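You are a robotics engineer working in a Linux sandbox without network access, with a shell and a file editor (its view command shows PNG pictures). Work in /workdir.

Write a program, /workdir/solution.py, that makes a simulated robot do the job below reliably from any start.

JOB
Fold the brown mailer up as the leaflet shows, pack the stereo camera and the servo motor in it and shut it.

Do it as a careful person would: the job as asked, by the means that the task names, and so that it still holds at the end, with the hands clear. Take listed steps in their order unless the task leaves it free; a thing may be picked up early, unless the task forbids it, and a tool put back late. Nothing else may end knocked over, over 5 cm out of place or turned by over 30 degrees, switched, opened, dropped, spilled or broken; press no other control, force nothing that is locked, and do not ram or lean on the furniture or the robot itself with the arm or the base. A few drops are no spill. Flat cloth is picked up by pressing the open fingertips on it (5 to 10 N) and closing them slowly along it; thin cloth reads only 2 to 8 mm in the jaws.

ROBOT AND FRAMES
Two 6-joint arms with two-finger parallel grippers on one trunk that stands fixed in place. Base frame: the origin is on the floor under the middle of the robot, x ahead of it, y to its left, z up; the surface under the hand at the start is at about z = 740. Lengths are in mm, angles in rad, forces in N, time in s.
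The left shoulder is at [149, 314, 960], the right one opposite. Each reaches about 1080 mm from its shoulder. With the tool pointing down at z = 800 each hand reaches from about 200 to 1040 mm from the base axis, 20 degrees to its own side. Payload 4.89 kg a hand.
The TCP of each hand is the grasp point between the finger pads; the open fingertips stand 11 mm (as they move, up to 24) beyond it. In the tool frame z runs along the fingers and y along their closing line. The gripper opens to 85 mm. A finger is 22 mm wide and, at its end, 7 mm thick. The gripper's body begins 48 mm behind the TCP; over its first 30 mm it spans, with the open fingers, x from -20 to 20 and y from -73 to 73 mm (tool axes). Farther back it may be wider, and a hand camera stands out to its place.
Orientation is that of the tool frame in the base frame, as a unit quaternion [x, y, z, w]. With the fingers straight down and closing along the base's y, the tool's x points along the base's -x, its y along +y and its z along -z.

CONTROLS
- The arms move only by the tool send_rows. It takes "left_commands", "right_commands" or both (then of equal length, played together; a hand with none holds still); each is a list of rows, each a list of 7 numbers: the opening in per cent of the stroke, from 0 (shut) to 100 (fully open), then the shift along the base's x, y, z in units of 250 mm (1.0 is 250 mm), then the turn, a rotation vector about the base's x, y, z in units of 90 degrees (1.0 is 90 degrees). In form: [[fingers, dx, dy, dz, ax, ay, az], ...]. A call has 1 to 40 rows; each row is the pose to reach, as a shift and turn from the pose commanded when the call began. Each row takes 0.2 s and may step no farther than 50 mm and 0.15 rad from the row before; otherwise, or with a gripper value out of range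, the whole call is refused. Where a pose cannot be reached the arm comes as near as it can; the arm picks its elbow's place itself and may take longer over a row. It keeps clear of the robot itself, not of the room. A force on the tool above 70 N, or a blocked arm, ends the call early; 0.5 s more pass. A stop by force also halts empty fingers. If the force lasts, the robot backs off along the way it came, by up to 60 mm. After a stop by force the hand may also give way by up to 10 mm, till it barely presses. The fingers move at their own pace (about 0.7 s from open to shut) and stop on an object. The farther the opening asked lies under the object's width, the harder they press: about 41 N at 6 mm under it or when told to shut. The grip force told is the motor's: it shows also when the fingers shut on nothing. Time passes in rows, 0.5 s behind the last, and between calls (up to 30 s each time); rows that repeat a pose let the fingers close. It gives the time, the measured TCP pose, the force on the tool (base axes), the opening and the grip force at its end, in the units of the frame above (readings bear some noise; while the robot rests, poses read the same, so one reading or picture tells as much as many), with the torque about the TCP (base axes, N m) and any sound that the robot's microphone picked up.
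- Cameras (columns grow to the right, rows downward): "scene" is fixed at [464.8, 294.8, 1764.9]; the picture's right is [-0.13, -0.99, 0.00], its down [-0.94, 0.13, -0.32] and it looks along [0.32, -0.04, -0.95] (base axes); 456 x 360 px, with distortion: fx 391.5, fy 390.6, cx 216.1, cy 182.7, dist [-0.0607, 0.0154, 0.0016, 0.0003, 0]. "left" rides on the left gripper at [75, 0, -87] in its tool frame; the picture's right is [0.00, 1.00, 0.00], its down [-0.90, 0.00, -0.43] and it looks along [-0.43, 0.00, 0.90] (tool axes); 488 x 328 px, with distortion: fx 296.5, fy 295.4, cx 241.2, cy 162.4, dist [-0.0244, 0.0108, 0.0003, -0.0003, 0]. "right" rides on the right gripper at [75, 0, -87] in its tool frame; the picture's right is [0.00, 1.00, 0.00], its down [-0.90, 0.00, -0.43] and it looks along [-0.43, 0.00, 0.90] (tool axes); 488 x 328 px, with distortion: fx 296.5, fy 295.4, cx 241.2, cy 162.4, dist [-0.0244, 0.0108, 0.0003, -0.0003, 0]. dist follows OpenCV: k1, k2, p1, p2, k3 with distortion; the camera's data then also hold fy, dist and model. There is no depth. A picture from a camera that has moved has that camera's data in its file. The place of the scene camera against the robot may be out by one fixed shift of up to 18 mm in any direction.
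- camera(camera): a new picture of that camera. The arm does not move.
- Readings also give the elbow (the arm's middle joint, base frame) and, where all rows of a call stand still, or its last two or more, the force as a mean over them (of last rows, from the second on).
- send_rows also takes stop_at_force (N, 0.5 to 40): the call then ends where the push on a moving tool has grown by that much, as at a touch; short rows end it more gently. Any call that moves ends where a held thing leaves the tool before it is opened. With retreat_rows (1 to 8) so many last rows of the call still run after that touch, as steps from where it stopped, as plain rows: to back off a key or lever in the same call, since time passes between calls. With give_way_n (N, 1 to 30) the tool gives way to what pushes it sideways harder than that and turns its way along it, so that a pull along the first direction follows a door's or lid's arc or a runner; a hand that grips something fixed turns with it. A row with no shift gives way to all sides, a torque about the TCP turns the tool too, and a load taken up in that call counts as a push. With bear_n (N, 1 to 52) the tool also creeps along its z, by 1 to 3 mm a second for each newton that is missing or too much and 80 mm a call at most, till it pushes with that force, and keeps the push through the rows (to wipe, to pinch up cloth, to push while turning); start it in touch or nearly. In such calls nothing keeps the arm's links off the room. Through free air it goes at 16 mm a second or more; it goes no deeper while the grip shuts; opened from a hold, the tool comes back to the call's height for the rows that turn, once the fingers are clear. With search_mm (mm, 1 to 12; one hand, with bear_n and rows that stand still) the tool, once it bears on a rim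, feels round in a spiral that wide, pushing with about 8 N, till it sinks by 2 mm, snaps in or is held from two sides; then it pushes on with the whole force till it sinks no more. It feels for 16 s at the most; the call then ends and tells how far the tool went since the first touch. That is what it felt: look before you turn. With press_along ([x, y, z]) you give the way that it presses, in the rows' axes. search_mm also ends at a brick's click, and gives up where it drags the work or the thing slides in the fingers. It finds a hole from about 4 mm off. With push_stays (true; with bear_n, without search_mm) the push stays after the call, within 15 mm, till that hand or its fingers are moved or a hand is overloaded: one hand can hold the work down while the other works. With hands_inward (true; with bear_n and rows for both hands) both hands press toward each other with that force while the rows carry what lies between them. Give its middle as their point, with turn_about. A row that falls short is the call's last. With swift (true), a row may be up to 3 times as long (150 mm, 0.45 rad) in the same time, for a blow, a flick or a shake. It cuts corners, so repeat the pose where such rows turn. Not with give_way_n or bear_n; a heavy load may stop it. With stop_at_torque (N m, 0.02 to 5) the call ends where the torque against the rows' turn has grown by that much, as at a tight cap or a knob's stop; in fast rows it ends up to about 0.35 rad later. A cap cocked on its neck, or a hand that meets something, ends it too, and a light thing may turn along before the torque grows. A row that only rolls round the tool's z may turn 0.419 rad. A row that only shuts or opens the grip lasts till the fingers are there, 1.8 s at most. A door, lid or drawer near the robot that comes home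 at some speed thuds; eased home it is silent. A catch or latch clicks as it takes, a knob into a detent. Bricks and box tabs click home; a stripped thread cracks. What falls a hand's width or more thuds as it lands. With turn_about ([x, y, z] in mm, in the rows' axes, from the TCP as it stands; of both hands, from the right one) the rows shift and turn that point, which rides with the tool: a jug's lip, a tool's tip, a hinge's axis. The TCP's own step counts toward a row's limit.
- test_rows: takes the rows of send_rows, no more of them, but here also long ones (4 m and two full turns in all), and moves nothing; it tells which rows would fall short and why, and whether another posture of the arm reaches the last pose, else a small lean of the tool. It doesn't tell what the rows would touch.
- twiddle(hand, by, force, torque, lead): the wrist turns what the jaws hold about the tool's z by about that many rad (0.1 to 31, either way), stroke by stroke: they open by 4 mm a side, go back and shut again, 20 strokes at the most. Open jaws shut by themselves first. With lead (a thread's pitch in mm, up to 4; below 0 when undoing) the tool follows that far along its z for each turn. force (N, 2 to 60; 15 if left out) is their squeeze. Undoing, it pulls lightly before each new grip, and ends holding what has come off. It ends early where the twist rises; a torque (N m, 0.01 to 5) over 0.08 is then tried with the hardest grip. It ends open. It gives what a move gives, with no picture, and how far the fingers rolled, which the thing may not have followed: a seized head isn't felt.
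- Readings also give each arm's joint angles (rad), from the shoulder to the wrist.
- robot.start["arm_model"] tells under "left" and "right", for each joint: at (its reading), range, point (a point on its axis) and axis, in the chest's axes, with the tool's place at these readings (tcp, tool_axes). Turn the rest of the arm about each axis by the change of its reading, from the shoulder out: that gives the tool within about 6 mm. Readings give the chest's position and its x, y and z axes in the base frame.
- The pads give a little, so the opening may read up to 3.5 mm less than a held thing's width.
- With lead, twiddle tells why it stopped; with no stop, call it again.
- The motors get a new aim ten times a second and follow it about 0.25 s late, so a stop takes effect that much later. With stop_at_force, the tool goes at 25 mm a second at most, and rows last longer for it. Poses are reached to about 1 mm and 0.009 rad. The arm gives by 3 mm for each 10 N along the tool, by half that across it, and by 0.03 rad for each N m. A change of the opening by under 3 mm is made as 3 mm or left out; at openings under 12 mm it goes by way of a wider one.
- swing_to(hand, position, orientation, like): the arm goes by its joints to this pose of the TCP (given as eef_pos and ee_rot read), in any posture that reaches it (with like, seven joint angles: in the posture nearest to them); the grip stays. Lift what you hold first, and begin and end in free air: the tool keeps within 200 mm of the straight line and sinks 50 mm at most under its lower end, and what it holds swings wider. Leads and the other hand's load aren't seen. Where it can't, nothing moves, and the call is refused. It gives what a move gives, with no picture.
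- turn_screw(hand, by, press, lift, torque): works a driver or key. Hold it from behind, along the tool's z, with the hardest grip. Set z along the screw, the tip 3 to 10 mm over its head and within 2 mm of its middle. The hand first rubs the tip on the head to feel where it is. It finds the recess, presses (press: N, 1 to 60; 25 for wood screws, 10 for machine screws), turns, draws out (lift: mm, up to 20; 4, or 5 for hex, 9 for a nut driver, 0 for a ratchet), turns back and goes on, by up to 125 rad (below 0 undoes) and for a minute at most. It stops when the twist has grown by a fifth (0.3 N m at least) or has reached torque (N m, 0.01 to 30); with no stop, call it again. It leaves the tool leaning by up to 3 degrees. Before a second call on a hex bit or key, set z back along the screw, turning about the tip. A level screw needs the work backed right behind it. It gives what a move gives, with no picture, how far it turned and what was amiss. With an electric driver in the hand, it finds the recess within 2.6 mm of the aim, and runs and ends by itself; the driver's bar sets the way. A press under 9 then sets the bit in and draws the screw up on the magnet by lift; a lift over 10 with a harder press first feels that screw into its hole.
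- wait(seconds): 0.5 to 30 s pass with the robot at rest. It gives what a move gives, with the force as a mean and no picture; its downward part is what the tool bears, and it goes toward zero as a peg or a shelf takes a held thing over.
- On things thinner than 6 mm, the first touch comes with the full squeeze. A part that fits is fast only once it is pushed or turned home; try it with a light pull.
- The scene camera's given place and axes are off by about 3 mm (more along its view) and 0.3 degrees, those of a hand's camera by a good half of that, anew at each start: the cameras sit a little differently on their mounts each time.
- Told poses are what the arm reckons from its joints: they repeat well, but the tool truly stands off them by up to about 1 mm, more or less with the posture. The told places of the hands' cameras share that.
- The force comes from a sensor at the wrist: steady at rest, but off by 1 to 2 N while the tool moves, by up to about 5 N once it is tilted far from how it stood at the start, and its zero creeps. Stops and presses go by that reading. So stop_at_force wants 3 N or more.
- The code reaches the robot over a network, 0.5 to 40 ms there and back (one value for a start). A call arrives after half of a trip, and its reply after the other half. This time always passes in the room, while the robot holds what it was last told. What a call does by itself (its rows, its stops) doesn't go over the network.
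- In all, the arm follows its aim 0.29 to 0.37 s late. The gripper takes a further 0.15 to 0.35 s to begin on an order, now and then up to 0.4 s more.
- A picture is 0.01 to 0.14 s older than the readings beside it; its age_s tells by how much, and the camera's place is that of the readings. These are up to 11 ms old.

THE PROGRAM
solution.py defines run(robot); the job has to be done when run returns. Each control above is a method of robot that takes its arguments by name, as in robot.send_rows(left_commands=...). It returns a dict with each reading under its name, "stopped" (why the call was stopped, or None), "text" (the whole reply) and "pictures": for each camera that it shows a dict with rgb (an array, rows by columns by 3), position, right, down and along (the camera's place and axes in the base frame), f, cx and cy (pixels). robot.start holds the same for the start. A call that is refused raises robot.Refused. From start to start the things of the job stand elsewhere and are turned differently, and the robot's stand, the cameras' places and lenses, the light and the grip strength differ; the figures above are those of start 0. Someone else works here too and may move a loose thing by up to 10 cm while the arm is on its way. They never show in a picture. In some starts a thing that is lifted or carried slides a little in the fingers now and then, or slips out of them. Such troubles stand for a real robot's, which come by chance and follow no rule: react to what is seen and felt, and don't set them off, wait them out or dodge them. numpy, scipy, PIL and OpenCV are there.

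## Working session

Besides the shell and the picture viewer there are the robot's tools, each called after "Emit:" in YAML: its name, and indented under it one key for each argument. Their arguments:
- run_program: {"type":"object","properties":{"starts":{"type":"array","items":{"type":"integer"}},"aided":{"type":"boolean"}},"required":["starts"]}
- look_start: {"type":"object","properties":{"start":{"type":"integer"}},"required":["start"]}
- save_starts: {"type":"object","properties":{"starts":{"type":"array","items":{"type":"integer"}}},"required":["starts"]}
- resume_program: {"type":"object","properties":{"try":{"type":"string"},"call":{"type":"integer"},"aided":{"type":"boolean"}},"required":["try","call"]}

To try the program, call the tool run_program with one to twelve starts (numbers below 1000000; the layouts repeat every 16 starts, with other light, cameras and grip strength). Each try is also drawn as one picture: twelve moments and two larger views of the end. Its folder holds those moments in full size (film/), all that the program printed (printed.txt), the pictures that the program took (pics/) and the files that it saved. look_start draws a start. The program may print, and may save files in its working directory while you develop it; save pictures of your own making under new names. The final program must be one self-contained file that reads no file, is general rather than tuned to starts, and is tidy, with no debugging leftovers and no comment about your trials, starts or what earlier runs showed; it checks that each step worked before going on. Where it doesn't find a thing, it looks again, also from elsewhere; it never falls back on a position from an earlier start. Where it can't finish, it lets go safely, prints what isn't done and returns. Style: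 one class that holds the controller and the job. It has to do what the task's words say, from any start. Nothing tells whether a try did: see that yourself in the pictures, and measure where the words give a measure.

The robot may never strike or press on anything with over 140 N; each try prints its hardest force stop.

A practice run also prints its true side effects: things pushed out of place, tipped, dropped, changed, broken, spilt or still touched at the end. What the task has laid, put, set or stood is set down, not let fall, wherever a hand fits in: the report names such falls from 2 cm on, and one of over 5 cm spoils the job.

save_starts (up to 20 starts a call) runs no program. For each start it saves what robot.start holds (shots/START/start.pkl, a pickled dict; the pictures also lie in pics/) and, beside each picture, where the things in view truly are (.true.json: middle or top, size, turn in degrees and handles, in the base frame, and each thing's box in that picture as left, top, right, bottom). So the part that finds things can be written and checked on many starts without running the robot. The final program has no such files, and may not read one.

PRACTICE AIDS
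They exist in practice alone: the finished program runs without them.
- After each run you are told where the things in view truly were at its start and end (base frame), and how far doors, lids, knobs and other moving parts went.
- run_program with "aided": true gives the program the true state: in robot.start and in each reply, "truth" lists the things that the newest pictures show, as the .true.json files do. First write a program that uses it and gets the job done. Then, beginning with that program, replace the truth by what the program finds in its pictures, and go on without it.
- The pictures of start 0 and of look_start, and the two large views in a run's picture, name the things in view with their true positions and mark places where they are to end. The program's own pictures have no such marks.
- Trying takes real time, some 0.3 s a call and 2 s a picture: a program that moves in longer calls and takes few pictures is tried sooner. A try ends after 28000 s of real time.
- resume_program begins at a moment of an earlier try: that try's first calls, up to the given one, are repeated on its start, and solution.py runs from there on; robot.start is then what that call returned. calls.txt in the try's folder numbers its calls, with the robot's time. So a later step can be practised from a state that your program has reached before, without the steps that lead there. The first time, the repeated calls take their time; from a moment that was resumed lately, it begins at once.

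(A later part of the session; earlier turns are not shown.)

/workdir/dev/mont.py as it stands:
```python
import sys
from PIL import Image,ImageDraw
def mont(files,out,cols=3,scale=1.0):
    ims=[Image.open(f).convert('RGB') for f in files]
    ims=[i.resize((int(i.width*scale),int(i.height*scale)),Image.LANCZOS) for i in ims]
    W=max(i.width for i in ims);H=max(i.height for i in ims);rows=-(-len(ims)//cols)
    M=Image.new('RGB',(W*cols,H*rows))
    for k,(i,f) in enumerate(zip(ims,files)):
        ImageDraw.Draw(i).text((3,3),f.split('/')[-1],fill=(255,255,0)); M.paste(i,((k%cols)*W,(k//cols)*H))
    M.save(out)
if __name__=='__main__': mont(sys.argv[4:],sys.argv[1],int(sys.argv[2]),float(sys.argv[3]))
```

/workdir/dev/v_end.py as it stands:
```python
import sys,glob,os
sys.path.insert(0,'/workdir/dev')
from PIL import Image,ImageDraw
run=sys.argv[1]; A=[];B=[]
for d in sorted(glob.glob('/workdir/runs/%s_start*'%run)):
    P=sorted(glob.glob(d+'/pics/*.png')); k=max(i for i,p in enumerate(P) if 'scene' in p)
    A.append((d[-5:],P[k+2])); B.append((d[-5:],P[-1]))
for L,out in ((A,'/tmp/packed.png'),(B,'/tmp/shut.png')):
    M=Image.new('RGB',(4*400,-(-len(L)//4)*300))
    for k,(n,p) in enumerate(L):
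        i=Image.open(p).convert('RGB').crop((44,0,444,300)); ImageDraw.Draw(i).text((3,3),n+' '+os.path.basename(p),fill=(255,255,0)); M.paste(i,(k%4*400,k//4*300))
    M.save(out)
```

Emit:
run_program:
  starts: [400004,400023,400043,400060,400079,400086,400104,400126,400131,400153,400173,400186]

```text
start 400004: the program ran to its end; ended at 822 s after 322 calls; force stops 0; side effects: none; picture: runs/089_start400004/film.png
truly, at the start (base frame, mm): brown mailer middle [715.0, 139.0, 741.0], turned 159.0 degrees; stereo camera middle [1025.0, 136.0, 750.0], turned 119.0 degrees; brown mailer inside top [713.0, 135.0, 743.0], turned 159.0 degrees; servo motor middle [448.0, 20.0, 749.0], turned -177.0 degrees; brown mailer right front ear middle [643.0, 255.0, 741.0], turned to -0.0 degrees (shut 90.0, open 0.0); brown mailer tuck flap middle [626.0, -88.0, 741.0], turned to -0.0 degrees (shut 90.0, open 0.0); brown mailer right inner wall middle [544.0, 206.0, 741.0], turned to 0.0 degrees (shut 90.0, open 0.0); brown mailer right wall top middle [574.0, 194.0, 741.0], turned to 0.0 degrees (shut 90.0, open 0.0); brown mailer right outer wall middle [605.0, 182.0, 741.0], turned to -0.0 degrees (shut 90.0, open 0.0); brown mailer right lid wing middle [562.0, 20.0, 741.0], turned to 0.0 degrees (shut 90.0, open 0.0); brown mailer lid middle [654.0, -15.0, 741.0], turned to -0.0 degrees (shut 90.0, open 0.0); mailer leaflet middle [775.0, -251.0, 873.0], turned -179.0 degrees; brown mailer front wall middle [745.0, 216.0, 741.0], turned to 0.0 degrees (shut 90.0, open 0.0); brown mailer left lid wing middle [746.0, -51.0, 741.0], turned to 0.0 degrees (shut 90.0, open 0.0); brown mailer right back ear middle [584.0, 102.0, 741.0],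 turned to 0.0 degrees (shut 90.0, open 0.0); brown mailer back wall middle [684.0, 61.0, 741.0], turned to -0.0 degrees (shut 90.0, open 0.0)
truly, at the end (base frame, mm): stapler arm middle [309.0, -340.0, 781.0], turned to -0.0 degrees (shut 0.0, open 9.0); stapler middle [310.0, -340.0, 756.0], turned 160.0 degrees
truly, parts that move: brown mailer right front ear turns from 90 (shut) to 0 (open) degrees: -0 at the start, -0 to 136.9 on the way, 89.5 at the end; brown mailer tuck flap turns from 90 (shut) to 0 (open) degrees: -0 at the start, -0 to 124.1 on the way, 88.1 at the end; brown mailer right inner wall turns from 90 (shut) to 0 (open) degrees: 0 at the start, 0 to 140.8 on the way, 87.1 at the end; brown mailer right wall top turns from 90 (shut) to 0 (open) degrees: 0 at the start, -1.6 to 92.5 on the way, 92.2 at the end; brown mailer right outer wall turns from 90 (shut) to 0 (open) degrees: -0 at the start, -0.2 to 90.5 on the way, 89.5 at the end; brown mailer right lid wing turns from 90 (shut) to 0 (open) degrees: 0 at the start, -0.3 to 168.1 on the way, 94.3 at the end; brown mailer lid turns from 90 (shut) to 0 (open) degrees: -0 at the start, -16.1 to 91.5 on the way, 91.4 at the end; brown mailer front wall turns from 90 (shut) to 0 (open) degrees: 0 at the start, 0 to 124 on the way, 89.3 at the end
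The mailer is folded, packed and shut.

start 400023: the program ran to its end; ended at 812 s after 322 calls; force stops 0; side effects: none; picture: runs/089_start400023/film.png
truly, at the start (base frame, mm): brown mailer middle [811.0, 359.0, 741.0], turned -130.0 degrees; stereo camera middle [986.0, 608.0, 750.0], turned 17.0 degrees; brown mailer inside top [814.0, 357.0, 743.0], turned -130.0 degrees; servo motor middle [560.0, 129.0, 749.0], turned -46.0 degrees; brown mailer right inner wall middle [693.0, 219.0, 741.0], turned to 0.0 degrees (shut 90.0, open 0.0); brown mailer right wall top middle [714.0, 244.0, 741.0], turned to 0.0 degrees (shut 90.0, open 0.0); brown mailer right front ear middle [678.0, 329.0, 741.0], turned to -0.0 degrees (shut 90.0, open 0.0); brown mailer right outer wall middle [735.0, 269.0, 741.0], turned to -0.0 degrees (shut 90.0, open 0.0); brown mailer right back ear middle [804.0, 223.0, 741.0], turned to 0.0 degrees (shut 90.0, open 0.0); brown mailer front wall middle [747.0, 413.0, 741.0], turned to 0.0 degrees (shut 90.0, open 0.0)
truly, at the end (base frame, mm): 
truly, parts that move: brown mailer right inner wall turns from 90 (shut) to 0 (open) degrees: 0 at the start, 0 to 140.9 on the way, 88 at the end; brown mailer right wall top turns from 90 (shut) to 0 (open) degrees: 0 at the start, -2.3 to 92.1 on the way, 91.3 at the end; brown mailer right front ear turns from 90 (shut) to 0 (open) degrees: -0 at the start, -0 to 138.2 on the way, 89.5 at the end; brown mailer right outer wall turns from 90 (shut) to 0 (open) degrees: -0 at the start, -0.2 to 90.5 on the way, 89.5 at the end; brown mailer right back ear turns from 90 (shut) to 0 (open) degrees: 0 at the start, 0 to 137.3 on the way, 89.5 at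 the end; brown mailer front wall turns from 90 (shut) to 0 (open) degrees: 0 at the start, 0 to 123.1 on the way, 89.4 at the end; brown mailer left outer wall turns from 90 (shut) to 0 (open) degrees: -0 at the start, -0.1 to 90.5 on the way, 89.5 at the end; brown mailer left front ear turns from 90 (shut) to 0 (open) degrees: -0 at the start, -0 to 136.8 on the way, 89.8 at the end
The mailer is folded, packed and shut.

start 400043: the program ran to its end; ended at 799 s after 325 calls; force stops 0; side effects: none; picture: runs/089_start400043/film.png
truly, at the start (base frame, mm): brown mailer middle [726.0, 93.0, 741.0], turned -52.0 degrees; stereo camera middle [968.0, -101.0, 750.0], turned -35.0 degrees; brown mailer inside top [730.0, 95.0, 743.0], turned -52.0 degrees; servo motor middle [513.0, 191.0, 749.0], turned 97.0 degrees; mailer leaflet middle [787.0, -260.0, 873.0], turned 180.0 degrees; brown mailer left inner wall middle [613.0, 236.0, 741.0], turned to 0.0 degrees (shut 90.0, open 0.0); brown mailer left wall top middle [633.0, 211.0, 741.0], turned to 0.0 degrees (shut 90.0, open 0.0); brown mailer left outer wall middle [653.0, 185.0, 741.0], turned to -0.0 degrees (shut 90.0, open 0.0); brown mailer left back ear middle [723.0, 229.0, 741.0], turned to 0.0 degrees (shut 90.0, open 0.0); brown mailer left lid wing middle [795.0, 273.0, 741.0], turned to 0.0 degrees (shut 90.0, open 0.0); brown mailer left front ear middle [595.0, 127.0, 741.0], turned to -0.0 degrees (shut 90.0, open 0.0); brown mailer right front ear middle [730.0, -44.0, 741.0], turned to -0.0 degrees (shut 90.0, open 0.0); wiring chart middle [790.0, -466.0, 880.0], turned 0.0 degrees; stapler arm middle [309.0, -340.0, 781.0], turned to -0.0 degrees (shut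 0.0, open 9.0); brown mailer back wall middle [792.0, 145.0, 741.0], turned to -0.0 degrees (shut 90.0, open 0.0); brown mailer front wall middle [661.0, 41.0, 741.0], turned to 0.0 degrees (shut 90.0, open 0.0)
truly, at the end (base frame, mm): stapler arm middle [309.0, -340.0, 781.0], turned to -0.0 degrees (shut 0.0, open 9.0); stapler middle [310.0, -340.0, 756.0], turned 160.0 degrees
truly, parts that move: brown mailer left inner wall turns from 90 (shut) to 0 (open) degrees: 0 at the start, 0 to 138.5 on the way, 87.7 at the end; brown mailer left wall top turns from 90 (shut) to 0 (open) degrees: 0 at the start, -1.9 to 93.4 on the way, 91.7 at the end; brown mailer left outer wall turns from 90 (shut) to 0 (open) degrees: -0 at the start, -0.2 to 90.5 on the way, 89.5 at the end; brown mailer left back ear turns from 90 (shut) to 0 (open) degrees: 0 at the start, -1.8 to 135.1 on the way, 90 at the end; brown mailer left lid wing turns from 90 (shut) to 0 (open) degrees: 0 at the start, -0.7 to 168.7 on the way, 94.2 at the end; brown mailer left front ear turns from 90 (shut) to 0 (open) degrees: -0 at the start, -0 to 136.8 on the way, 90 at the end; brown mailer right front ear turns from 90 (shut) to 0 (open) degrees: -0 at the start, -0 to 137.9 on the way, 89.5 at the end; stapler arm turns from 0 (shut) to 9 (open) degrees: -0 at the start, -0 to -0 on the way, -0 at the end
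The mailer is folded, packed and shut.

start 400060: the program ran to its end; ended at 800 s after 327 calls; force stops 0; side effects: none; picture: runs/089_start400060/film.png
truly, at the start (base frame, mm): brown mailer middle [808.0, 155.0, 741.0], turned 179.0 degrees; stereo camera middle [1025.0, 19.0, 750.0], turned -49.0 degrees; brown mailer inside top [808.0, 151.0, 743.0], turned 179.0 degrees; servo motor middle [462.0, 187.0, 749.0], turned -179.0 degrees; mailer leaflet middle [760.0, -263.0, 873.0], turned -178.0 degrees; brown mailer right lid wing middle [706.0, -10.0, 741.0], turned to 0.0 degrees (shut 90.0, open 0.0); brown mailer tuck flap middle [803.0, -89.0, 741.0], turned to -0.0 degrees (shut 90.0, open 0.0); brown mailer right front ear middle [701.0, 239.0, 741.0], turned to -0.0 degrees (shut 90.0, open 0.0); brown mailer right inner wall middle [625.0, 158.0, 741.0], turned to 0.0 degrees (shut 90.0, open 0.0); brown mailer lid middle [805.0, -11.0, 741.0], turned to -0.0 degrees (shut 90.0, open 0.0); brown mailer right back ear middle [698.0, 74.0, 741.0], turned to 0.0 degrees (shut 90.0, open 0.0); brown mailer right wall top middle [657.0, 157.0, 741.0], turned to 0.0 degrees (shut 90.0, open 0.0); stapler arm middle [309.0, -339.0, 781.0], turned to -0.0 degrees (shut 0.0, open 9.0); wiring chart middle [790.0, -466.0, 880.0], turned 0.0 degrees; brown mailer right outer wall middle [690.0, 157.0, 741.0], turned to -0.0 degrees (shut 90.0, open 0.0); stapler middle [310.0, -340.0, 756.0], turned 160.0 degrees
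truly, at the end (base frame, mm): stapler arm middle [309.0, -339.0, 781.0], turned to -0.0 degrees (shut 0.0, open 9.0); stapler middle [310.0, -340.0, 756.0], turned 160.0 degrees
truly, parts that move: brown mailer right lid wing turns from 90 (shut) to 0 (open) degrees: 0 at the start, 0 to 168 on the way, 94.4 at the end; brown mailer tuck flap turns from 90 (shut) to 0 (open) degrees: -0 at the start, -0 to 121.1 on the way, 88.1 at the end; brown mailer right front ear turns from 90 (shut) to 0 (open) degrees: -0 at the start, -0 to 136.5 on the way, 89.5 at the end; brown mailer right inner wall turns from 90 (shut) to 0 (open) degrees: 0 at the start, 0 to 138.7 on the way, 86.9 at the end; brown mailer lid turns from 90 (shut) to 0 (open) degrees: -0 at the start, -17 to 91.4 on the way, 91.4 at the end; brown mailer right back ear turns from 90 (shut) to 0 (open) degrees: 0 at the start, 0 to 135.8 on the way, 89.5 at the end; brown mailer right wall top turns from 90 (shut) to 0 (open) degrees: 0 at the start, -2.3 to 92.8 on the way, 92.4 at the end; stapler arm turns from 0 (shut) to 9 (open) degrees: -0 at the start, -0 to -0 on the way, -0 at the end
The mailer is folded, packed and shut.

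start 400079: the program ran to its end; ended at 812 s after 329 calls; force stops 0; side effects: none; picture: runs/089_start400079/film.png
truly, at the start (base frame, mm): brown mailer middle [753.0, 150.0, 741.0], turned -158.0 degrees; stereo camera middle [1064.0, 169.0, 750.0], turned 90.0 degrees; brown mailer inside top [755.0, 146.0, 743.0], turned -158.0 degrees; servo motor middle [456.0, 78.0, 749.0], turned -19.0 degrees; brown mailer right inner wall middle [584.0, 80.0, 741.0], turned to 0.0 degrees (shut 90.0, open 0.0); brown mailer right back ear middle [684.0, 32.0, 741.0], turned to 0.0 degrees (shut 90.0, open 0.0); brown mailer right lid wing middle [725.0, -41.0, 741.0], turned to 0.0 degrees (shut 90.0, open 0.0); brown mailer right wall top middle [613.0, 92.0, 741.0], turned to 0.0 degrees (shut 90.0, open 0.0); brown mailer right outer wall middle [644.0, 105.0, 741.0], turned to -0.0 degrees (shut 90.0, open 0.0); brown mailer front wall middle [721.0, 227.0, 741.0], turned to 0.0 degrees (shut 90.0, open 0.0); mailer leaflet middle [800.0, -266.0, 873.0], turned 180.0 degrees; brown mailer left front ear middle [822.0, 267.0, 741.0], turned to -0.0 degrees (shut 90.0, open 0.0); brown mailer right front ear middle [621.0, 184.0, 741.0], turned to -0.0 degrees (shut 90.0, open 0.0); brown mailer lid middle [816.0, -3.0, 741.0], turned to -0.0 degrees (shut 90.0, open 0.0); brown mailer back wall middle [785.0, 72.0, 741.0], turned to -0.0 degrees (shut 90.0, open 0.0); brown mailer tuck flap middle [846.0, -76.0, 741.0], turned to -0.0 degrees (shut 90.0, open 0.0)
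truly, at the end (base frame, mm): stapler arm middle [309.0, -340.0, 781.0], turned to -0.0 degrees (shut 0.0, open 9.0); stapler middle [310.0, -340.0, 756.0], turned 160.0 degrees
truly, parts that move: brown mailer right inner wall turns from 90 (shut) to 0 (open) degrees: 0 at the start, 0 to 140.7 on the way, 87.5 at the end; brown mailer right back ear turns from 90 (shut) to 0 (open) degrees: 0 at the start, 0 to 136 on the way, 89.5 at the end; brown mailer right lid wing turns from 90 (shut) to 0 (open) degrees: 0 at the start, -1.2 to 170.3 on the way, 95.6 at the end; brown mailer right wall top turns from 90 (shut) to 0 (open) degrees: 0 at the start, -2.3 to 93 on the way, 91.8 at the end; brown mailer right outer wall turns from 90 (shut) to 0 (open) degrees: -0 at the start, -0.3 to 90.5 on the way, 89.5 at the end; brown mailer front wall turns from 90 (shut) to 0 (open) degrees: 0 at the start, 0 to 123.1 on the way, 89.3 at the end; brown mailer left front ear turns from 90 (shut) to 0 (open) degrees: -0 at the start, -0 to 137.2 on the way, 90 at the end; brown mailer right front ear turns from 90 (shut) to 0 (open) degrees: -0 at the start, -0 to 136.4 on the way, 89.5 at the end
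The mailer is folded, packed and shut.

start 400086: the program ran to its end; ended at 854 s after 337 calls; force stops 0; side effects: none; picture: runs/089_start400086/film.png
truly, at the start (base frame, mm): brown mailer middle [767.0, 108.0, 741.0], turned 80.0 degrees; stereo camera middle [1045.0, 99.0, 750.0], turned 126.0 degrees; brown mailer inside top [763.0, 109.0, 743.0], turned 80.0 degrees; servo motor middle [586.0, -41.0, 749.0], turned 45.0 degrees; mailer leaflet middle [757.0, -225.0, 873.0], turned -169.0 degrees; brown mailer left lid wing middle [587.0, 39.0, 741.0], turned to 0.0 degrees (shut 90.0, open 0.0); brown mailer left back ear middle [668.0, 15.0, 741.0], turned to 0.0 degrees (shut 90.0, open 0.0); brown mailer left inner wall middle [737.0, -73.0, 741.0], turned to 0.0 degrees (shut 90.0, open 0.0); brown mailer right lid wing middle [620.0, 233.0, 741.0], turned to 0.0 degrees (shut 90.0, open 0.0); brown mailer left wall top middle [742.0, -41.0, 741.0], turned to 0.0 degrees (shut 90.0, open 0.0); brown mailer left outer wall middle [748.0, -8.0, 741.0], turned to -0.0 degrees (shut 90.0, open 0.0); brown mailer tuck flap middle [527.0, 149.0, 741.0], turned to -0.0 degrees (shut 90.0, open 0.0); brown mailer lid middle [604.0, 136.0, 741.0], turned to -0.0 degrees (shut 90.0, open 0.0); brown mailer right back ear middle [705.0, 229.0, 741.0], turned to 0.0 degrees (shut 90.0, open 0.0); brown mailer back wall middle [685.0, 122.0, 741.0], turned to -0.0 degrees (shut 90.0, open 0.0); brown mailer right outer wall middle [787.0, 224.0, 741.0], turned to -0.0 degrees (shut 90.0, open 0.0)
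truly, at the end (base frame, mm): stapler arm middle [309.0, -340.0, 781.0], turned to -0.0 degrees (shut 0.0, open 9.0); stapler middle [310.0, -340.0, 756.0], turned 160.0 degrees
truly, parts that move: brown mailer left lid wing turns from 90 (shut) to 0 (open) degrees: 0 at the start, -0.6 to 167.4 on the way, 95.8 at the end; brown mailer left back ear turns from 90 (shut) to 0 (open) degrees: 0 at the start, -1.3 to 136.5 on the way, 90 at the end; brown mailer left inner wall turns from 90 (shut) to 0 (open) degrees: 0 at the start, 0 to 139.8 on the way, 87.8 at the end; brown mailer right lid wing turns from 90 (shut) to 0 (open) degrees: 0 at the start, -1.1 to 167.3 on the way, 93.8 at the end; brown mailer left wall top turns from 90 (shut) to 0 (open) degrees: 0 at the start, -2.5 to 93.4 on the way, 91.5 at the end; brown mailer left outer wall turns from 90 (shut) to 0 (open) degrees: -0 at the start, -0.1 to 90.5 on the way, 89.5 at the end; brown mailer tuck flap turns from 90 (shut) to 0 (open) degrees: -0 at the start, -0 to 117.4 on the way, 88.6 at the end; brown mailer lid turns from 90 (shut) to 0 (open) degrees: -0 at the start, -17.8 to 91 on the way, 91 at the end
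The mailer is folded, packed and shut.

start 400104: the program ran to its end; ended at 818 s after 332 calls; force stops 0; side effects: none; picture: runs/089_start400104/film.png
truly, at the start (base frame, mm): brown mailer middle [763.0, 148.0, 741.0], turned 178.0 degrees; stereo camera middle [1068.0, 134.0, 750.0], turned 20.0 degrees; brown mailer inside top [763.0, 144.0, 743.0], turned 178.0 degrees; servo motor middle [489.0, 71.0, 749.0], turned -160.0 degrees; brown mailer right front ear middle [658.0, 234.0, 741.0], turned to -0.0 degrees (shut 90.0, open 0.0); brown mailer right inner wall middle [580.0, 155.0, 741.0], turned to 0.0 degrees (shut 90.0, open 0.0); brown mailer right wall top middle [612.0, 154.0, 741.0], turned to 0.0 degrees (shut 90.0, open 0.0); brown mailer right outer wall middle [645.0, 153.0, 741.0], turned to -0.0 degrees (shut 90.0, open 0.0); brown mailer front wall middle [766.0, 231.0, 741.0], turned to 0.0 degrees (shut 90.0, open 0.0); mailer leaflet middle [751.0, -245.0, 873.0], turned -174.0 degrees; brown mailer right lid wing middle [658.0, -14.0, 741.0], turned to 0.0 degrees (shut 90.0, open 0.0); brown mailer right back ear middle [651.0, 70.0, 741.0], turned to 0.0 degrees (shut 90.0, open 0.0); brown mailer tuck flap middle [753.0, -95.0, 741.0], turned to -0.0 degrees (shut 90.0, open 0.0); brown mailer lid middle [756.0, -17.0, 741.0], turned to -0.0 degrees (shut 90.0, open 0.0); brown mailer left front ear middle [875.0, 226.0, 741.0], turned to -0.0 degrees (shut 90.0, open 0.0); brown mailer back wall middle [760.0, 64.0, 741.0], turned to -0.0 degrees (shut 90.0, open 0.0)
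truly, at the end (base frame, mm): stapler arm middle [309.0, -340.0, 781.0], turned to -0.0 degrees (shut 0.0, open 9.0); stapler middle [310.0, -340.0, 756.0], turned 160.0 degrees
truly, parts that move: brown mailer right front ear turns from 90 (shut) to 0 (open) degrees: -0 at the start, -0 to 136.2 on the way, 89.5 at the end; brown mailer right inner wall turns from 90 (shut) to 0 (open) degrees: 0 at the start, 0 to 138.4 on the way, 87.7 at the end; brown mailer right wall top turns from 90 (shut) to 0 (open) degrees: 0 at the start, -2.1 to 92.5 on the way, 91.6 at the end; brown mailer right outer wall turns from 90 (shut) to 0 (open) degrees: -0 at the start, -0.2 to 90.5 on the way, 89.5 at the end; brown mailer front wall turns from 90 (shut) to 0 (open) degrees: 0 at the start, 0 to 123 on the way, 89.2 at the end; brown mailer right lid wing turns from 90 (shut) to 0 (open) degrees: 0 at the start, -1.5 to 169 on the way, 94.7 at the end; brown mailer right back ear turns from 90 (shut) to 0 (open) degrees: 0 at the start, 0 to 137 on the way, 89.5 at the end; brown mailer tuck flap turns from 90 (shut) to 0 (open) degrees: -0 at the start, -0 to 119.4 on the way, 88.3 at the end
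The mailer is folded, packed and shut.

start 400126: the program ran to its end; ended at 916 s after 360 calls; force stops 0; side effects: none; picture: runs/089_start400126/film.png
truly, at the start (base frame, mm): brown mailer middle [763.0, 44.0, 741.0], turned 92.0 degrees; stereo camera middle [1039.0, 103.0, 750.0], turned 1.0 degrees; brown mailer inside top [759.0, 44.0, 743.0], turned 92.0 degrees; servo motor middle [456.0, 145.0, 749.0], turned -113.0 degrees; brown mailer left lid wing middle [600.0, -59.0, 741.0], turned to 0.0 degrees (shut 90.0, open 0.0); brown mailer right back ear middle [678.0, 150.0, 741.0], turned to 0.0 degrees (shut 90.0, open 0.0); mailer leaflet middle [775.0, -271.0, 873.0], turned -180.0 degrees; brown mailer right inner wall middle [758.0, 227.0, 741.0], turned to 0.0 degrees (shut 90.0, open 0.0); brown mailer right lid wing middle [594.0, 138.0, 741.0], turned to 0.0 degrees (shut 90.0, open 0.0); brown mailer left back ear middle [684.0, -67.0, 741.0], turned to 0.0 degrees (shut 90.0, open 0.0); brown mailer right wall top middle [759.0, 195.0, 741.0], turned to 0.0 degrees (shut 90.0, open 0.0); brown mailer tuck flap middle [519.0, 38.0, 741.0], turned to -0.0 degrees (shut 90.0, open 0.0); brown mailer right outer wall middle [760.0, 162.0, 741.0], turned to -0.0 degrees (shut 90.0, open 0.0); brown mailer lid middle [598.0, 40.0, 741.0], turned to -0.0 degrees (shut 90.0, open 0.0); brown mailer left inner wall middle [768.0, -139.0, 741.0], turned to 0.0 degrees (shut 90.0, open 0.0); brown mailer back wall middle [679.0, 42.0, 741.0], turned to -0.0 degrees (shut 90.0, open 0.0)
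truly, at the end (base frame, mm): stapler arm middle [309.0, -340.0, 781.0], turned to -0.0 degrees (shut 0.0, open 9.0); stapler middle [310.0, -340.0, 756.0], turned 160.0 degrees
truly, parts that move: brown mailer left lid wing turns from 90 (shut) to 0 (open) degrees: 0 at the start, -1.1 to 170.2 on the way, 95.8 at the end; brown mailer right back ear turns from 90 (shut) to 0 (open) degrees: 0 at the start, 0 to 134.5 on the way, 89.5 at the end; brown mailer right inner wall turns from 90 (shut) to 0 (open) degrees: 0 at the start, 0 to 140.9 on the way, 87.7 at the end; brown mailer right lid wing turns from 90 (shut) to 0 (open) degrees: 0 at the start, -1.3 to 170.1 on the way, 96 at the end; brown mailer left back ear turns from 90 (shut) to 0 (open) degrees: 0 at the start, -2.1 to 135.8 on the way, 90 at the end; brown mailer right wall top turns from 90 (shut) to 0 (open) degrees: 0 at the start, -3.5 to 92.8 on the way, 91.6 at the end; brown mailer tuck flap turns from 90 (shut) to 0 (open) degrees: -0 at the start, -0 to 116.6 on the way, 88.7 at the end; brown mailer right outer wall turns from 90 (shut) to 0 (open) degrees: -0 at the start, -0.7 to 90.5 on the way, 89.5 at the end
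The mailer is folded, packed and shut.

start 400131: the program ran to its end; ended at 876 s after 340 calls; force stops 0; side effects: none; picture: runs/089_start400131/film.png
truly, at the start (base frame, mm): brown mailer middle [830.0, 400.0, 741.0], turned 104.0 degrees; stereo camera middle [1046.0, 585.0, 750.0], turned -145.0 degrees; brown mailer inside top [826.0, 399.0, 743.0], turned 104.0 degrees; servo motor middle [476.0, 133.0, 749.0], turned -83.0 degrees; brown mailer right lid wing middle [644.0, 455.0, 741.0], turned to 0.0 degrees (shut 90.0, open 0.0); brown mailer right back ear middle [723.0, 485.0, 741.0], turned to 0.0 degrees (shut 90.0, open 0.0); brown mailer tuck flap middle [594.0, 340.0, 741.0], turned to -0.0 degrees (shut 90.0, open 0.0); brown mailer lid middle [669.0, 359.0, 741.0], turned to -0.0 degrees (shut 90.0, open 0.0); brown mailer right inner wall middle [784.0, 578.0, 741.0], turned to 0.0 degrees (shut 90.0, open 0.0); brown mailer right wall top middle [792.0, 547.0, 741.0], turned to 0.0 degrees (shut 90.0, open 0.0); brown mailer right outer wall middle [800.0, 515.0, 741.0], turned to -0.0 degrees (shut 90.0, open 0.0); brown mailer back wall middle [749.0, 380.0, 741.0], turned to -0.0 degrees (shut 90.0, open 0.0); brown mailer left lid wing middle [693.0, 264.0, 741.0], turned to 0.0 degrees (shut 90.0, open 0.0); stapler arm middle [741.0, -234.0, 781.0], turned to -0.0 degrees (shut 0.0, open 9.0); brown mailer right front ear middle [882.0, 526.0, 741.0], turned to -0.0 degrees (shut 90.0, open 0.0); brown mailer left back ear middle [777.0, 275.0, 741.0], turned to 0.0 degrees (shut 90.0, open 0.0)
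truly, at the end (base frame, mm): brown mailer left wall top middle [458.0, 192.0, 800.0], turned to 91.6 degrees (shut 90.0, open 0.0)
truly, parts that move: brown mailer right lid wing turns from 90 (shut) to 0 (open) degrees: 0 at the start, 0 to 172 on the way, 96.4 at the end; brown mailer right back ear turns from 90 (shut) to 0 (open) degrees: 0 at the start, 0 to 131 on the way, 89.5 at the end; brown mailer tuck flap turns from 90 (shut) to 0 (open) degrees: -0 at the start, -0 to 124.2 on the way, 88.1 at the end; brown mailer lid turns from 90 (shut) to 0 (open) degrees: -0 at the start, -16.8 to 91.5 on the way, 91.5 at the end; brown mailer right inner wall turns from 90 (shut) to 0 (open) degrees: 0 at the start, 0 to 140.9 on the way, 88.2 at the end; brown mailer right wall top turns from 90 (shut) to 0 (open) degrees: 0 at the start, -2.1 to 91.8 on the way, 91.1 at the end; brown mailer right outer wall turns from 90 (shut) to 0 (open) degrees: -0 at the start, -0.1 to 90.5 on the way, 89.5 at the end; brown mailer back wall turns from 90 (shut) to 0 (open) degrees: -0 at the start, -0.4 to 127.5 on the way, 91 at the end
The mailer is folded, packed and shut.

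start 400153: the program ran to its end; ended at 810 s after 323 calls; force stops 0; side effects: none; picture: runs/089_start400153/film.png
truly, at the start (base frame, mm): brown mailer middle [781.0, 338.0, 741.0], turned 175.0 degrees; stereo camera middle [985.0, 553.0, 750.0], turned -99.0 degrees; brown mailer inside top [780.0, 334.0, 743.0], turned 175.0 degrees; servo motor middle [546.0, 72.0, 749.0], turned 86.0 degrees; brown mailer right inner wall middle [598.0, 353.0, 741.0], turned to 0.0 degrees (shut 90.0, open 0.0); brown mailer right wall top middle [630.0, 350.0, 741.0], turned to 0.0 degrees (shut 90.0, open 0.0); brown mailer right lid wing middle [669.0, 181.0, 741.0], turned to 0.0 degrees (shut 90.0, open 0.0); brown mailer right front ear middle [679.0, 429.0, 741.0], turned to -0.0 degrees (shut 90.0, open 0.0); brown mailer right outer wall middle [663.0, 348.0, 741.0], turned to -0.0 degrees (shut 90.0, open 0.0); brown mailer tuck flap middle [761.0, 95.0, 741.0], turned to -0.0 degrees (shut 90.0, open 0.0); brown mailer right back ear middle [666.0, 265.0, 741.0], turned to 0.0 degrees (shut 90.0, open 0.0)
truly, at the end (base frame, mm): 
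truly, parts that move: brown mailer right inner wall turns from 90 (shut) to 0 (open) degrees: 0 at the start, 0 to 138.4 on the way, 89.2 at the end; brown mailer right wall top turns from 90 (shut) to 0 (open) degrees: 0 at the start, -2.4 to 91.8 on the way, 90.1 at the end; brown mailer right lid wing turns from 90 (shut) to 0 (open) degrees: 0 at the start, -0.9 to 166.4 on the way, 93.3 at the end; brown mailer right front ear turns from 90 (shut) to 0 (open) degrees: -0 at the start, -0 to 135.7 on the way, 89.5 at the end; brown mailer right outer wall turns from 90 (shut) to 0 (open) degrees: -0 at the start, -0.2 to 90.5 on the way, 89.5 at the end; brown mailer tuck flap turns from 90 (shut) to 0 (open) degrees: -0 at the start, -0.3 to 116.7 on the way, 88.1 at the end; brown mailer right back ear turns from 90 (shut) to 0 (open) degrees: 0 at the start, 0 to 138.7 on the way, 89.5 at the end; brown mailer front wall turns from 90 (shut) to 0 (open) degrees: 0 at the start, 0 to 123.7 on the way, 89.3 at the end
The mailer is folded, packed and shut.

start 400173: the program ran to its end; ended at 822 s after 336 calls; force stops 0; side effects: none; picture: runs/089_start400173/film.png
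truly, at the start (base frame, mm): brown mailer middle [780.0, 277.0, 741.0], turned -123.0 degrees; stereo camera middle [1096.0, 340.0, 750.0], turned 52.0 degrees; brown mailer inside top [784.0, 275.0, 743.0], turned -123.0 degrees; servo motor middle [568.0, 99.0, 749.0], turned -38.0 degrees; brown mailer right inner wall middle [681.0, 123.0, 741.0], turned to 0.0 degrees (shut 90.0, open 0.0); brown mailer right wall top middle [699.0, 150.0, 741.0], turned to 0.0 degrees (shut 90.0, open 0.0); brown mailer right outer wall middle [717.0, 178.0, 741.0], turned to -0.0 degrees (shut 90.0, open 0.0); brown mailer right front ear middle [653.0, 230.0, 741.0], turned to -0.0 degrees (shut 90.0, open 0.0); brown mailer right back ear middle [791.0, 141.0, 741.0], turned to 0.0 degrees (shut 90.0, open 0.0); brown mailer left front ear middle [770.0, 413.0, 741.0], turned to -0.0 degrees (shut 90.0, open 0.0); brown mailer front wall middle [710.0, 322.0, 741.0], turned to 0.0 degrees (shut 90.0, open 0.0); brown mailer right lid wing middle [867.0, 104.0, 741.0], turned to 0.0 degrees (shut 90.0, open 0.0)
truly, at the end (base frame, mm): 
truly, parts that move: brown mailer right inner wall turns from 90 (shut) to 0 (open) degrees: 0 at the start, 0 to 140.8 on the way, 87.4 at the end; brown mailer right wall top turns from 90 (shut) to 0 (open) degrees: 0 at the start, -2 to 93.6 on the way, 91.9 at the end; brown mailer right outer wall turns from 90 (shut) to 0 (open) degrees: -0 at the start, -0.2 to 90.5 on the way, 89.5 at the end; brown mailer right front ear turns from 90 (shut) to 0 (open) degrees: -0 at the start, -0 to 134.8 on the way, 89.5 at the end; brown mailer right back ear turns from 90 (shut) to 0 (open) degrees: 0 at the start, 0 to 135.6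 on the way, 89.5 at the end; brown mailer left front ear turns from 90 (shut) to 0 (open) degrees: -0 at the start, -0 to 138.6 on the way, 89.6 at the end; brown mailer front wall turns from 90 (shut) to 0 (open) degrees: 0 at the start, 0 to 123.6 on the way, 89.3 at the end; brown mailer right lid wing turns from 90 (shut) to 0 (open) degrees: 0 at the start, -1.5 to 168.6 on the way, 94.4 at the end
The mailer is folded, packed and shut.

start 400186: the program ran to its end; ended at 790 s after 321 calls; force stops 0; side effects: none; picture: runs/089_start400186/film.png
truly, at the start (base frame, mm): brown mailer middle [761.0, 337.0, 741.0], turned -125.0 degrees; stereo camera middle [1016.0, 416.0, 750.0], turned 104.0 degrees; brown mailer inside top [764.0, 335.0, 743.0], turned -125.0 degrees; servo motor middle [583.0, 77.0, 749.0], turned 27.0 degrees; brown mailer front wall middle [693.0, 385.0, 741.0], turned to 0.0 degrees (shut 90.0, open 0.0); brown mailer right front ear middle [631.0, 296.0, 741.0], turned to -0.0 degrees (shut 90.0, open 0.0); brown mailer right inner wall middle [655.0, 188.0, 741.0], turned to 0.0 degrees (shut 90.0, open 0.0); brown mailer left front ear middle [757.0, 473.0, 741.0], turned to -0.0 degrees (shut 90.0, open 0.0); brown mailer right wall top middle [673.0, 214.0, 741.0], turned to 0.0 degrees (shut 90.0, open 0.0); brown mailer right outer wall middle [692.0, 241.0, 741.0], turned to -0.0 degrees (shut 90.0, open 0.0); brown mailer right back ear middle [765.0, 201.0, 741.0], turned to 0.0 degrees (shut 90.0, open 0.0); brown mailer left outer wall middle [829.0, 433.0, 741.0], turned to -0.0 degrees (shut 90.0, open 0.0); brown mailer left wall top middle [848.0, 460.0, 741.0], turned to 0.0 degrees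 (shut 90.0, open 0.0); brown mailer right lid wing middle [839.0, 161.0, 741.0], turned to 0.0 degrees (shut 90.0, open 0.0); brown mailer left inner wall middle [867.0, 487.0, 741.0], turned to 0.0 degrees (shut 90.0, open 0.0); brown mailer back wall middle [829.0, 289.0, 741.0], turned to -0.0 degrees (shut 90.0, open 0.0)
truly, at the end (base frame, mm): 
truly, parts that move: brown mailer front wall turns from 90 (shut) to 0 (open) degrees: 0 at the start, 0 to 123.2 on the way, 89.3 at the end; brown mailer right front ear turns from 90 (shut) to 0 (open) degrees: -0 at the start, -0 to 135.2 on the way, 89.5 at the end; brown mailer right inner wall turns from 90 (shut) to 0 (open) degrees: 0 at the start, 0 to 140.7 on the way, 88.5 at the end; brown mailer left front ear turns from 90 (shut) to 0 (open) degrees: -0 at the start, -0 to 138.5 on the way, 89.8 at the end; brown mailer right wall top turns from 90 (shut) to 0 (open) degrees: 0 at the start, -2 to 91.7 on the way, 90.8 at the end; brown mailer right outer wall turns from 90 (shut) to 0 (open) degrees: -0 at the start, -0.2 to 90.5 on the way, 89.5 at the end; brown mailer right back ear turns from 90 (shut) to 0 (open) degrees: 0 at the start, 0 to 134.1 on the way, 89.5 at the end; brown mailer left outer wall turns from 90 (shut) to 0 (open) degrees: -0 at the start, -0.1 to 90.5 on the way, 89.5 at the end
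The mailer is folded, packed and shut.
```

```bash
cd /workdir && python3 dev/v_end.py 089 && cmp solution.py dev/final_089.py && cmp solution.py runs/089_start400004/solution.py && echo same; for d in runs/089_*; do echo $d $(ls $d/pics/*.png | sed 's/.*\///; s/\.png//; s/_left/l/; s/_right/r/; s/_scene/S/' | tr '\n' ' '); done
```

```text
same
runs/089_start400004 000l 000r 000S 002S 004l 007l 009l 012l 027l 037l 051l 055r 058r 061r 067l 075l 090r 099l 108l 119l 144l 175r 177r 187r 197l 205l 218l 220l 225l 228r 240l 256l 258l 270l 277S 279l 285l 288r 290r 297S 299r 305r 308l 324r 326r 344l 366l
runs/089_start400023 000l 000r 000S 002S 004l 007l 009l 012l 027l 037l 050l 054r 056r 059r 065l 072l 087r 098l 107l 118l 144l 174r 176r 187r 197l 205l 218l 220l 226l 229r 240l 255l 258l 269l 276S 278l 284l 287r 289r 291r 298S 300r 306r 309l 325r 328r 345l 366l
runs/089_start400043 000l 000r 000S 002S 004l 007l 009l 012l 027l 037l 050l 054r 056r 059r 065l 074l 089r 099l 108l 118l 143l 175r 177r 185r 195r 205l 217l 219l 224l 228r 239l 254l 257l 270l 277S 279l 285l 288r 290r 297S 299r 307r 310l 326r 329r 346l 367l
runs/089_start400060 000l 000r 000S 002S 004l 007l 009l 012l 027l 037l 051l 055r 058r 061r 067l 078l 093r 102l 111l 126l 151l 184r 186r 196r 205l 213l 224l 226l 231l 235r 246l 261l 264l 275l 282S 284l 290l 293r 295r 302S 304r 310r 313l 329r 332r 351l 372l
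runs/089_start400079 000l 000r 000S 002S 004l 007l 009l 012l 026l 036l 049l 053r 056r 059r 065l 072l 087r 101l 110l 121l 149l 181r 183r 195r 205l 213l 224l 226l 232l 235r 246l 262l 264l 277l 283S 285l 291l 294r 296r 298r 305S 307r 313r 316l 332r 334r 352l 373l
runs/089_start400086 000l 000r 000S 002S 004l 007l 009l 012l 028l 041l 056l 058l 068l 080l 084r 087r 089r 095l 103l 117r 127l 135l 145l 169l 199r 201r 211r 220l 233l 235l 240l 244r 255l 270l 273l 284l 291S 293l 299l 302r 304r 306r 313S 315r 321r 324l 340r 342r 359l 381l
runs/089_start400104 000l 000r 000S 002S 004l 007l 009l 012l 026l 036l 048l 050l 060l 072l 076r 079r 081r 087l 097l 111r 121l 129l 141l 164l 196r 198r 208r 217l 229l 231l 236l 239r 253l 268l 270l 282l 289S 291l 297l 300r 302r 309S 311r 317r 320l 336r 338r 355l 377l
runs/089_start400126 000l 000r 000S 002S 004l 007l 009l 012l 024l 026l 042l 053l 055l 058l 067l 080l 082l 091l 103l 107r 109r 112r 117l 124l 138r 147l 156l 167l 190l 226r 228r 239r 249l 260l 262l 267l 270r 283l 299l 301l 313l 319S 321l 327l 330r 332r 339S 341r 347r 350l 366r 368r 385l 406l
runs/089_start400131 000l 000r 000S 002S 004l 007l 009l 012l 026l 036l 050l 053l 066l 070r 072r 075r 081l 088l 103r 115l 124l 134l 158l 189r 192r 202r 213l 221l 234l 237l 242l 245r 256l 274l 276l 288l 294S 296l 302l 305r 307r 309r 316S 318r 324r 327l 343r 345r 362l 385l
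runs/089_start400153 000l 000r 000S 002S 004l 007l 009l 012l 026l 036l 050l 054r 057r 060r 066l 076l 091r 101l 110l 121l 147l 178r 180r 190r 200l 208l 219l 221l 227l 230r 241l 259l 261l 273l 279S 281l 287l 290r 292r 299S 301r 307r 310l 326r 329r 346l 367l
runs/089_start400173 000l 000r 000S 002S 004l 007l 009l 012l 026l 037l 049l 051l 062l 074l 078r 081r 083r 092l 101l 116r 125l 133l 145l 168l 200r 202r 212r 220l 231l 233l 239l 242r 253l 269l 271l 285l 292S 294l 300l 303r 305r 307r 314S 316r 322r 325l 341r 343r 361l 382l
runs/089_start400186 000l 000r 000S 002S 004l 007l 009l 012l 026l 037l 050l 054r 056r 059r 065l 072l 087r 097l 106l 117l 142l 173r 175r 185r 195l 203l 217l 219l 225l 228r 239l 255l 257l 265l 268l 274S 276l 282l 285r 287r 289r 296S 298r 304r 307l 323r 326r 343l 364l
```

View /tmp/packed.png

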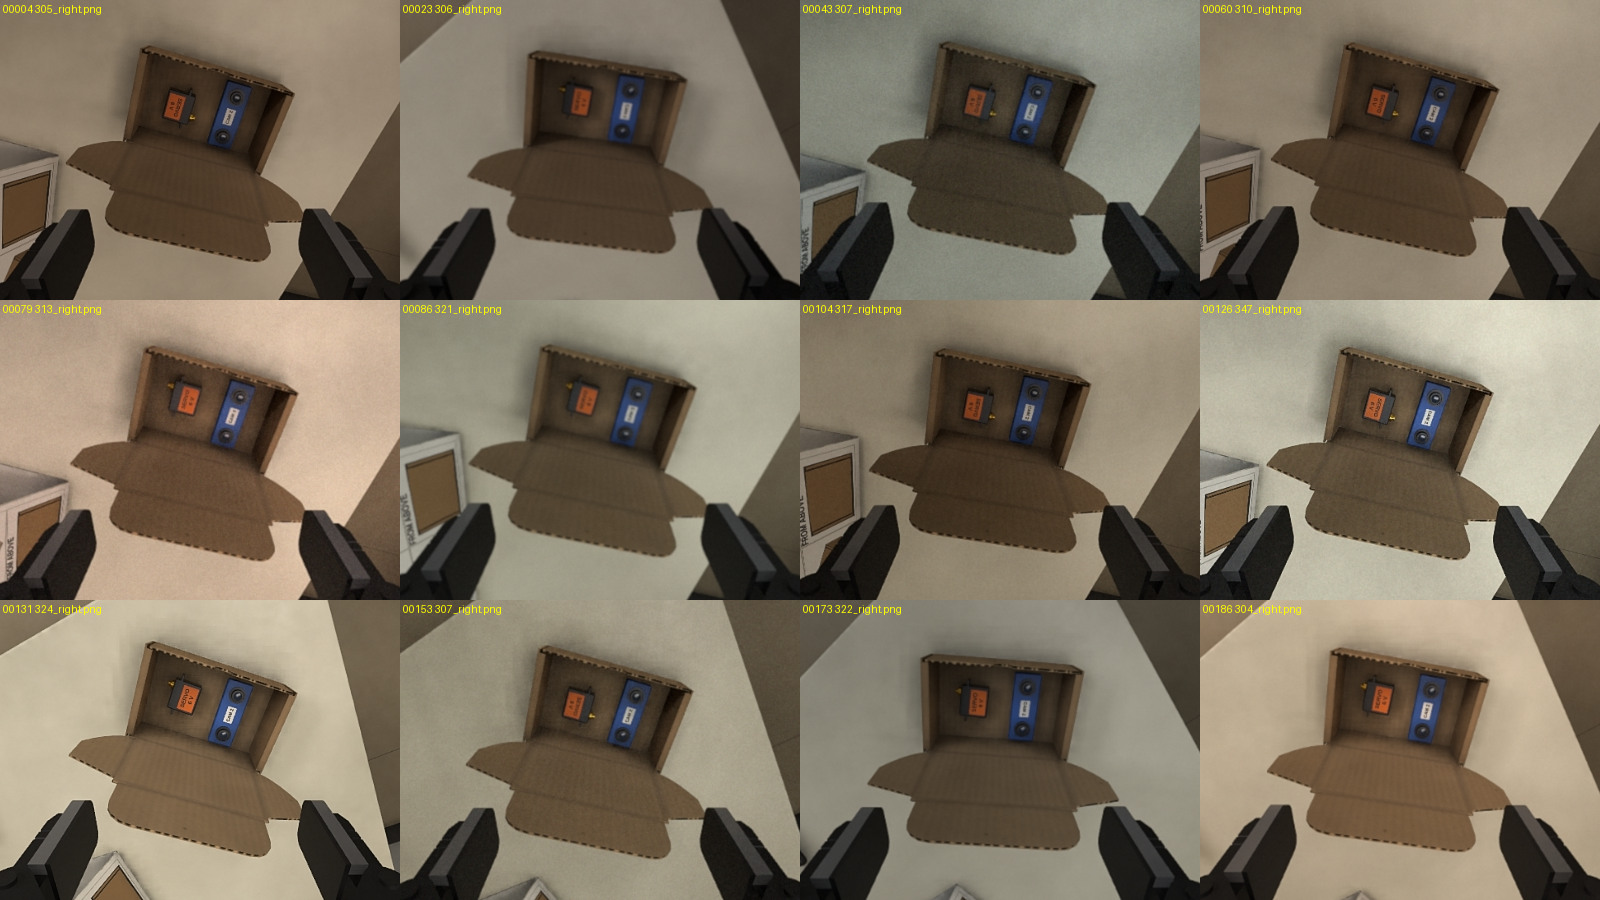

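View /tmp/shut.png

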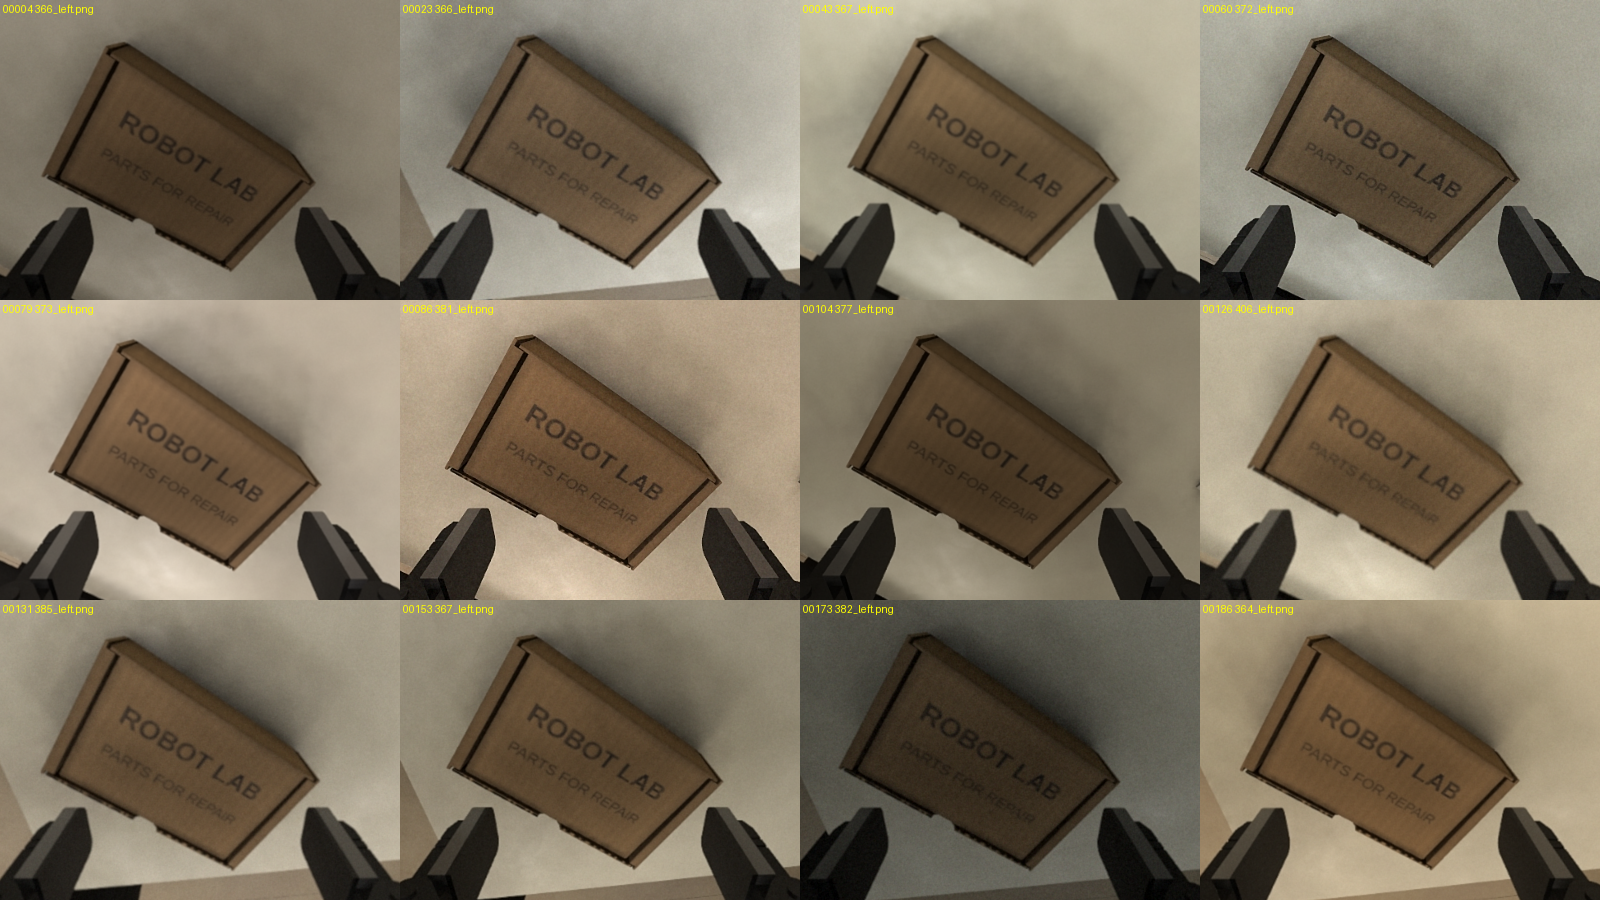

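```bash
cd /workdir/runs && python3 ../dev/mont.py /tmp/re.png 4 0.8 089_start400126/pics/{012,024,026,053}_left.png 089_start400104/pics/{036,048,050,072}_left.png 089_start400173/pics/{037,049,051,074}_left.png 088_start30008/pics/{012,021,024,037}_left.png; for d in 088_*; do echo $d $(ls $d/pics/*.png | sed 's/.*\///; s/\.png//; s/_left/l/; s/_right/r/; s/_scene/S/' | sed -n '8,22p' | tr '\n' ' '); done
```

```text
088_start30008 012l 021l 024l 035l 037l 052l 062l 075l 077l 087l 099l 103r 105r 108r 114l
088_start30022 012l 028l 038l 053l 055l 065l 077l 081r 084r 086r 092l 103l 117r 126l 134l
088_start30037 012l 014l 029l 039l 052l 056r 058r 061r 067l 074l 089r 099l 108l 119l 143l
088_start30057 012l 027l 037l 051l 055r 058r 061r 067l 076l 092r 102l 111l 122l 146l 177r
088_start30074 012l 027l 038l 051l 055r 057r 060r 066l 074l 089r 099l 108l 120l 145l 176r
088_start30093 012l 026l 037l 049l 051l 062l 074l 078r 081r 083r 090l 098l 112r 124l 132l
088_start30111 012l 026l 036l 049l 053r 056r 059r 065l 076l 090r 099l 108l 121l 144l 176r
088_start30115 012l 026l 037l 051l 056l 069l 073r 075r 078r 084l 091l 106r 117l 126l 137l
088_start30142 012l 028l 038l 052l 054l 067l 071r 073r 076r 082l 089l 103r 115l 123l 135l
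088_start30144 012l 027l 037l 050l 054r 056r 059r 065l 072l 087r 097l 106l 118l 142l 172r
088_start30161 012l 023l 026l 040l 050l 063l 065l 075l 087l 091r 094r 096r 102l 109l 124r
088_start30178 012l 026l 037l 049l 051l 062l 075l 079r 081r 084r 090l 098l 112r 124l 132l
```

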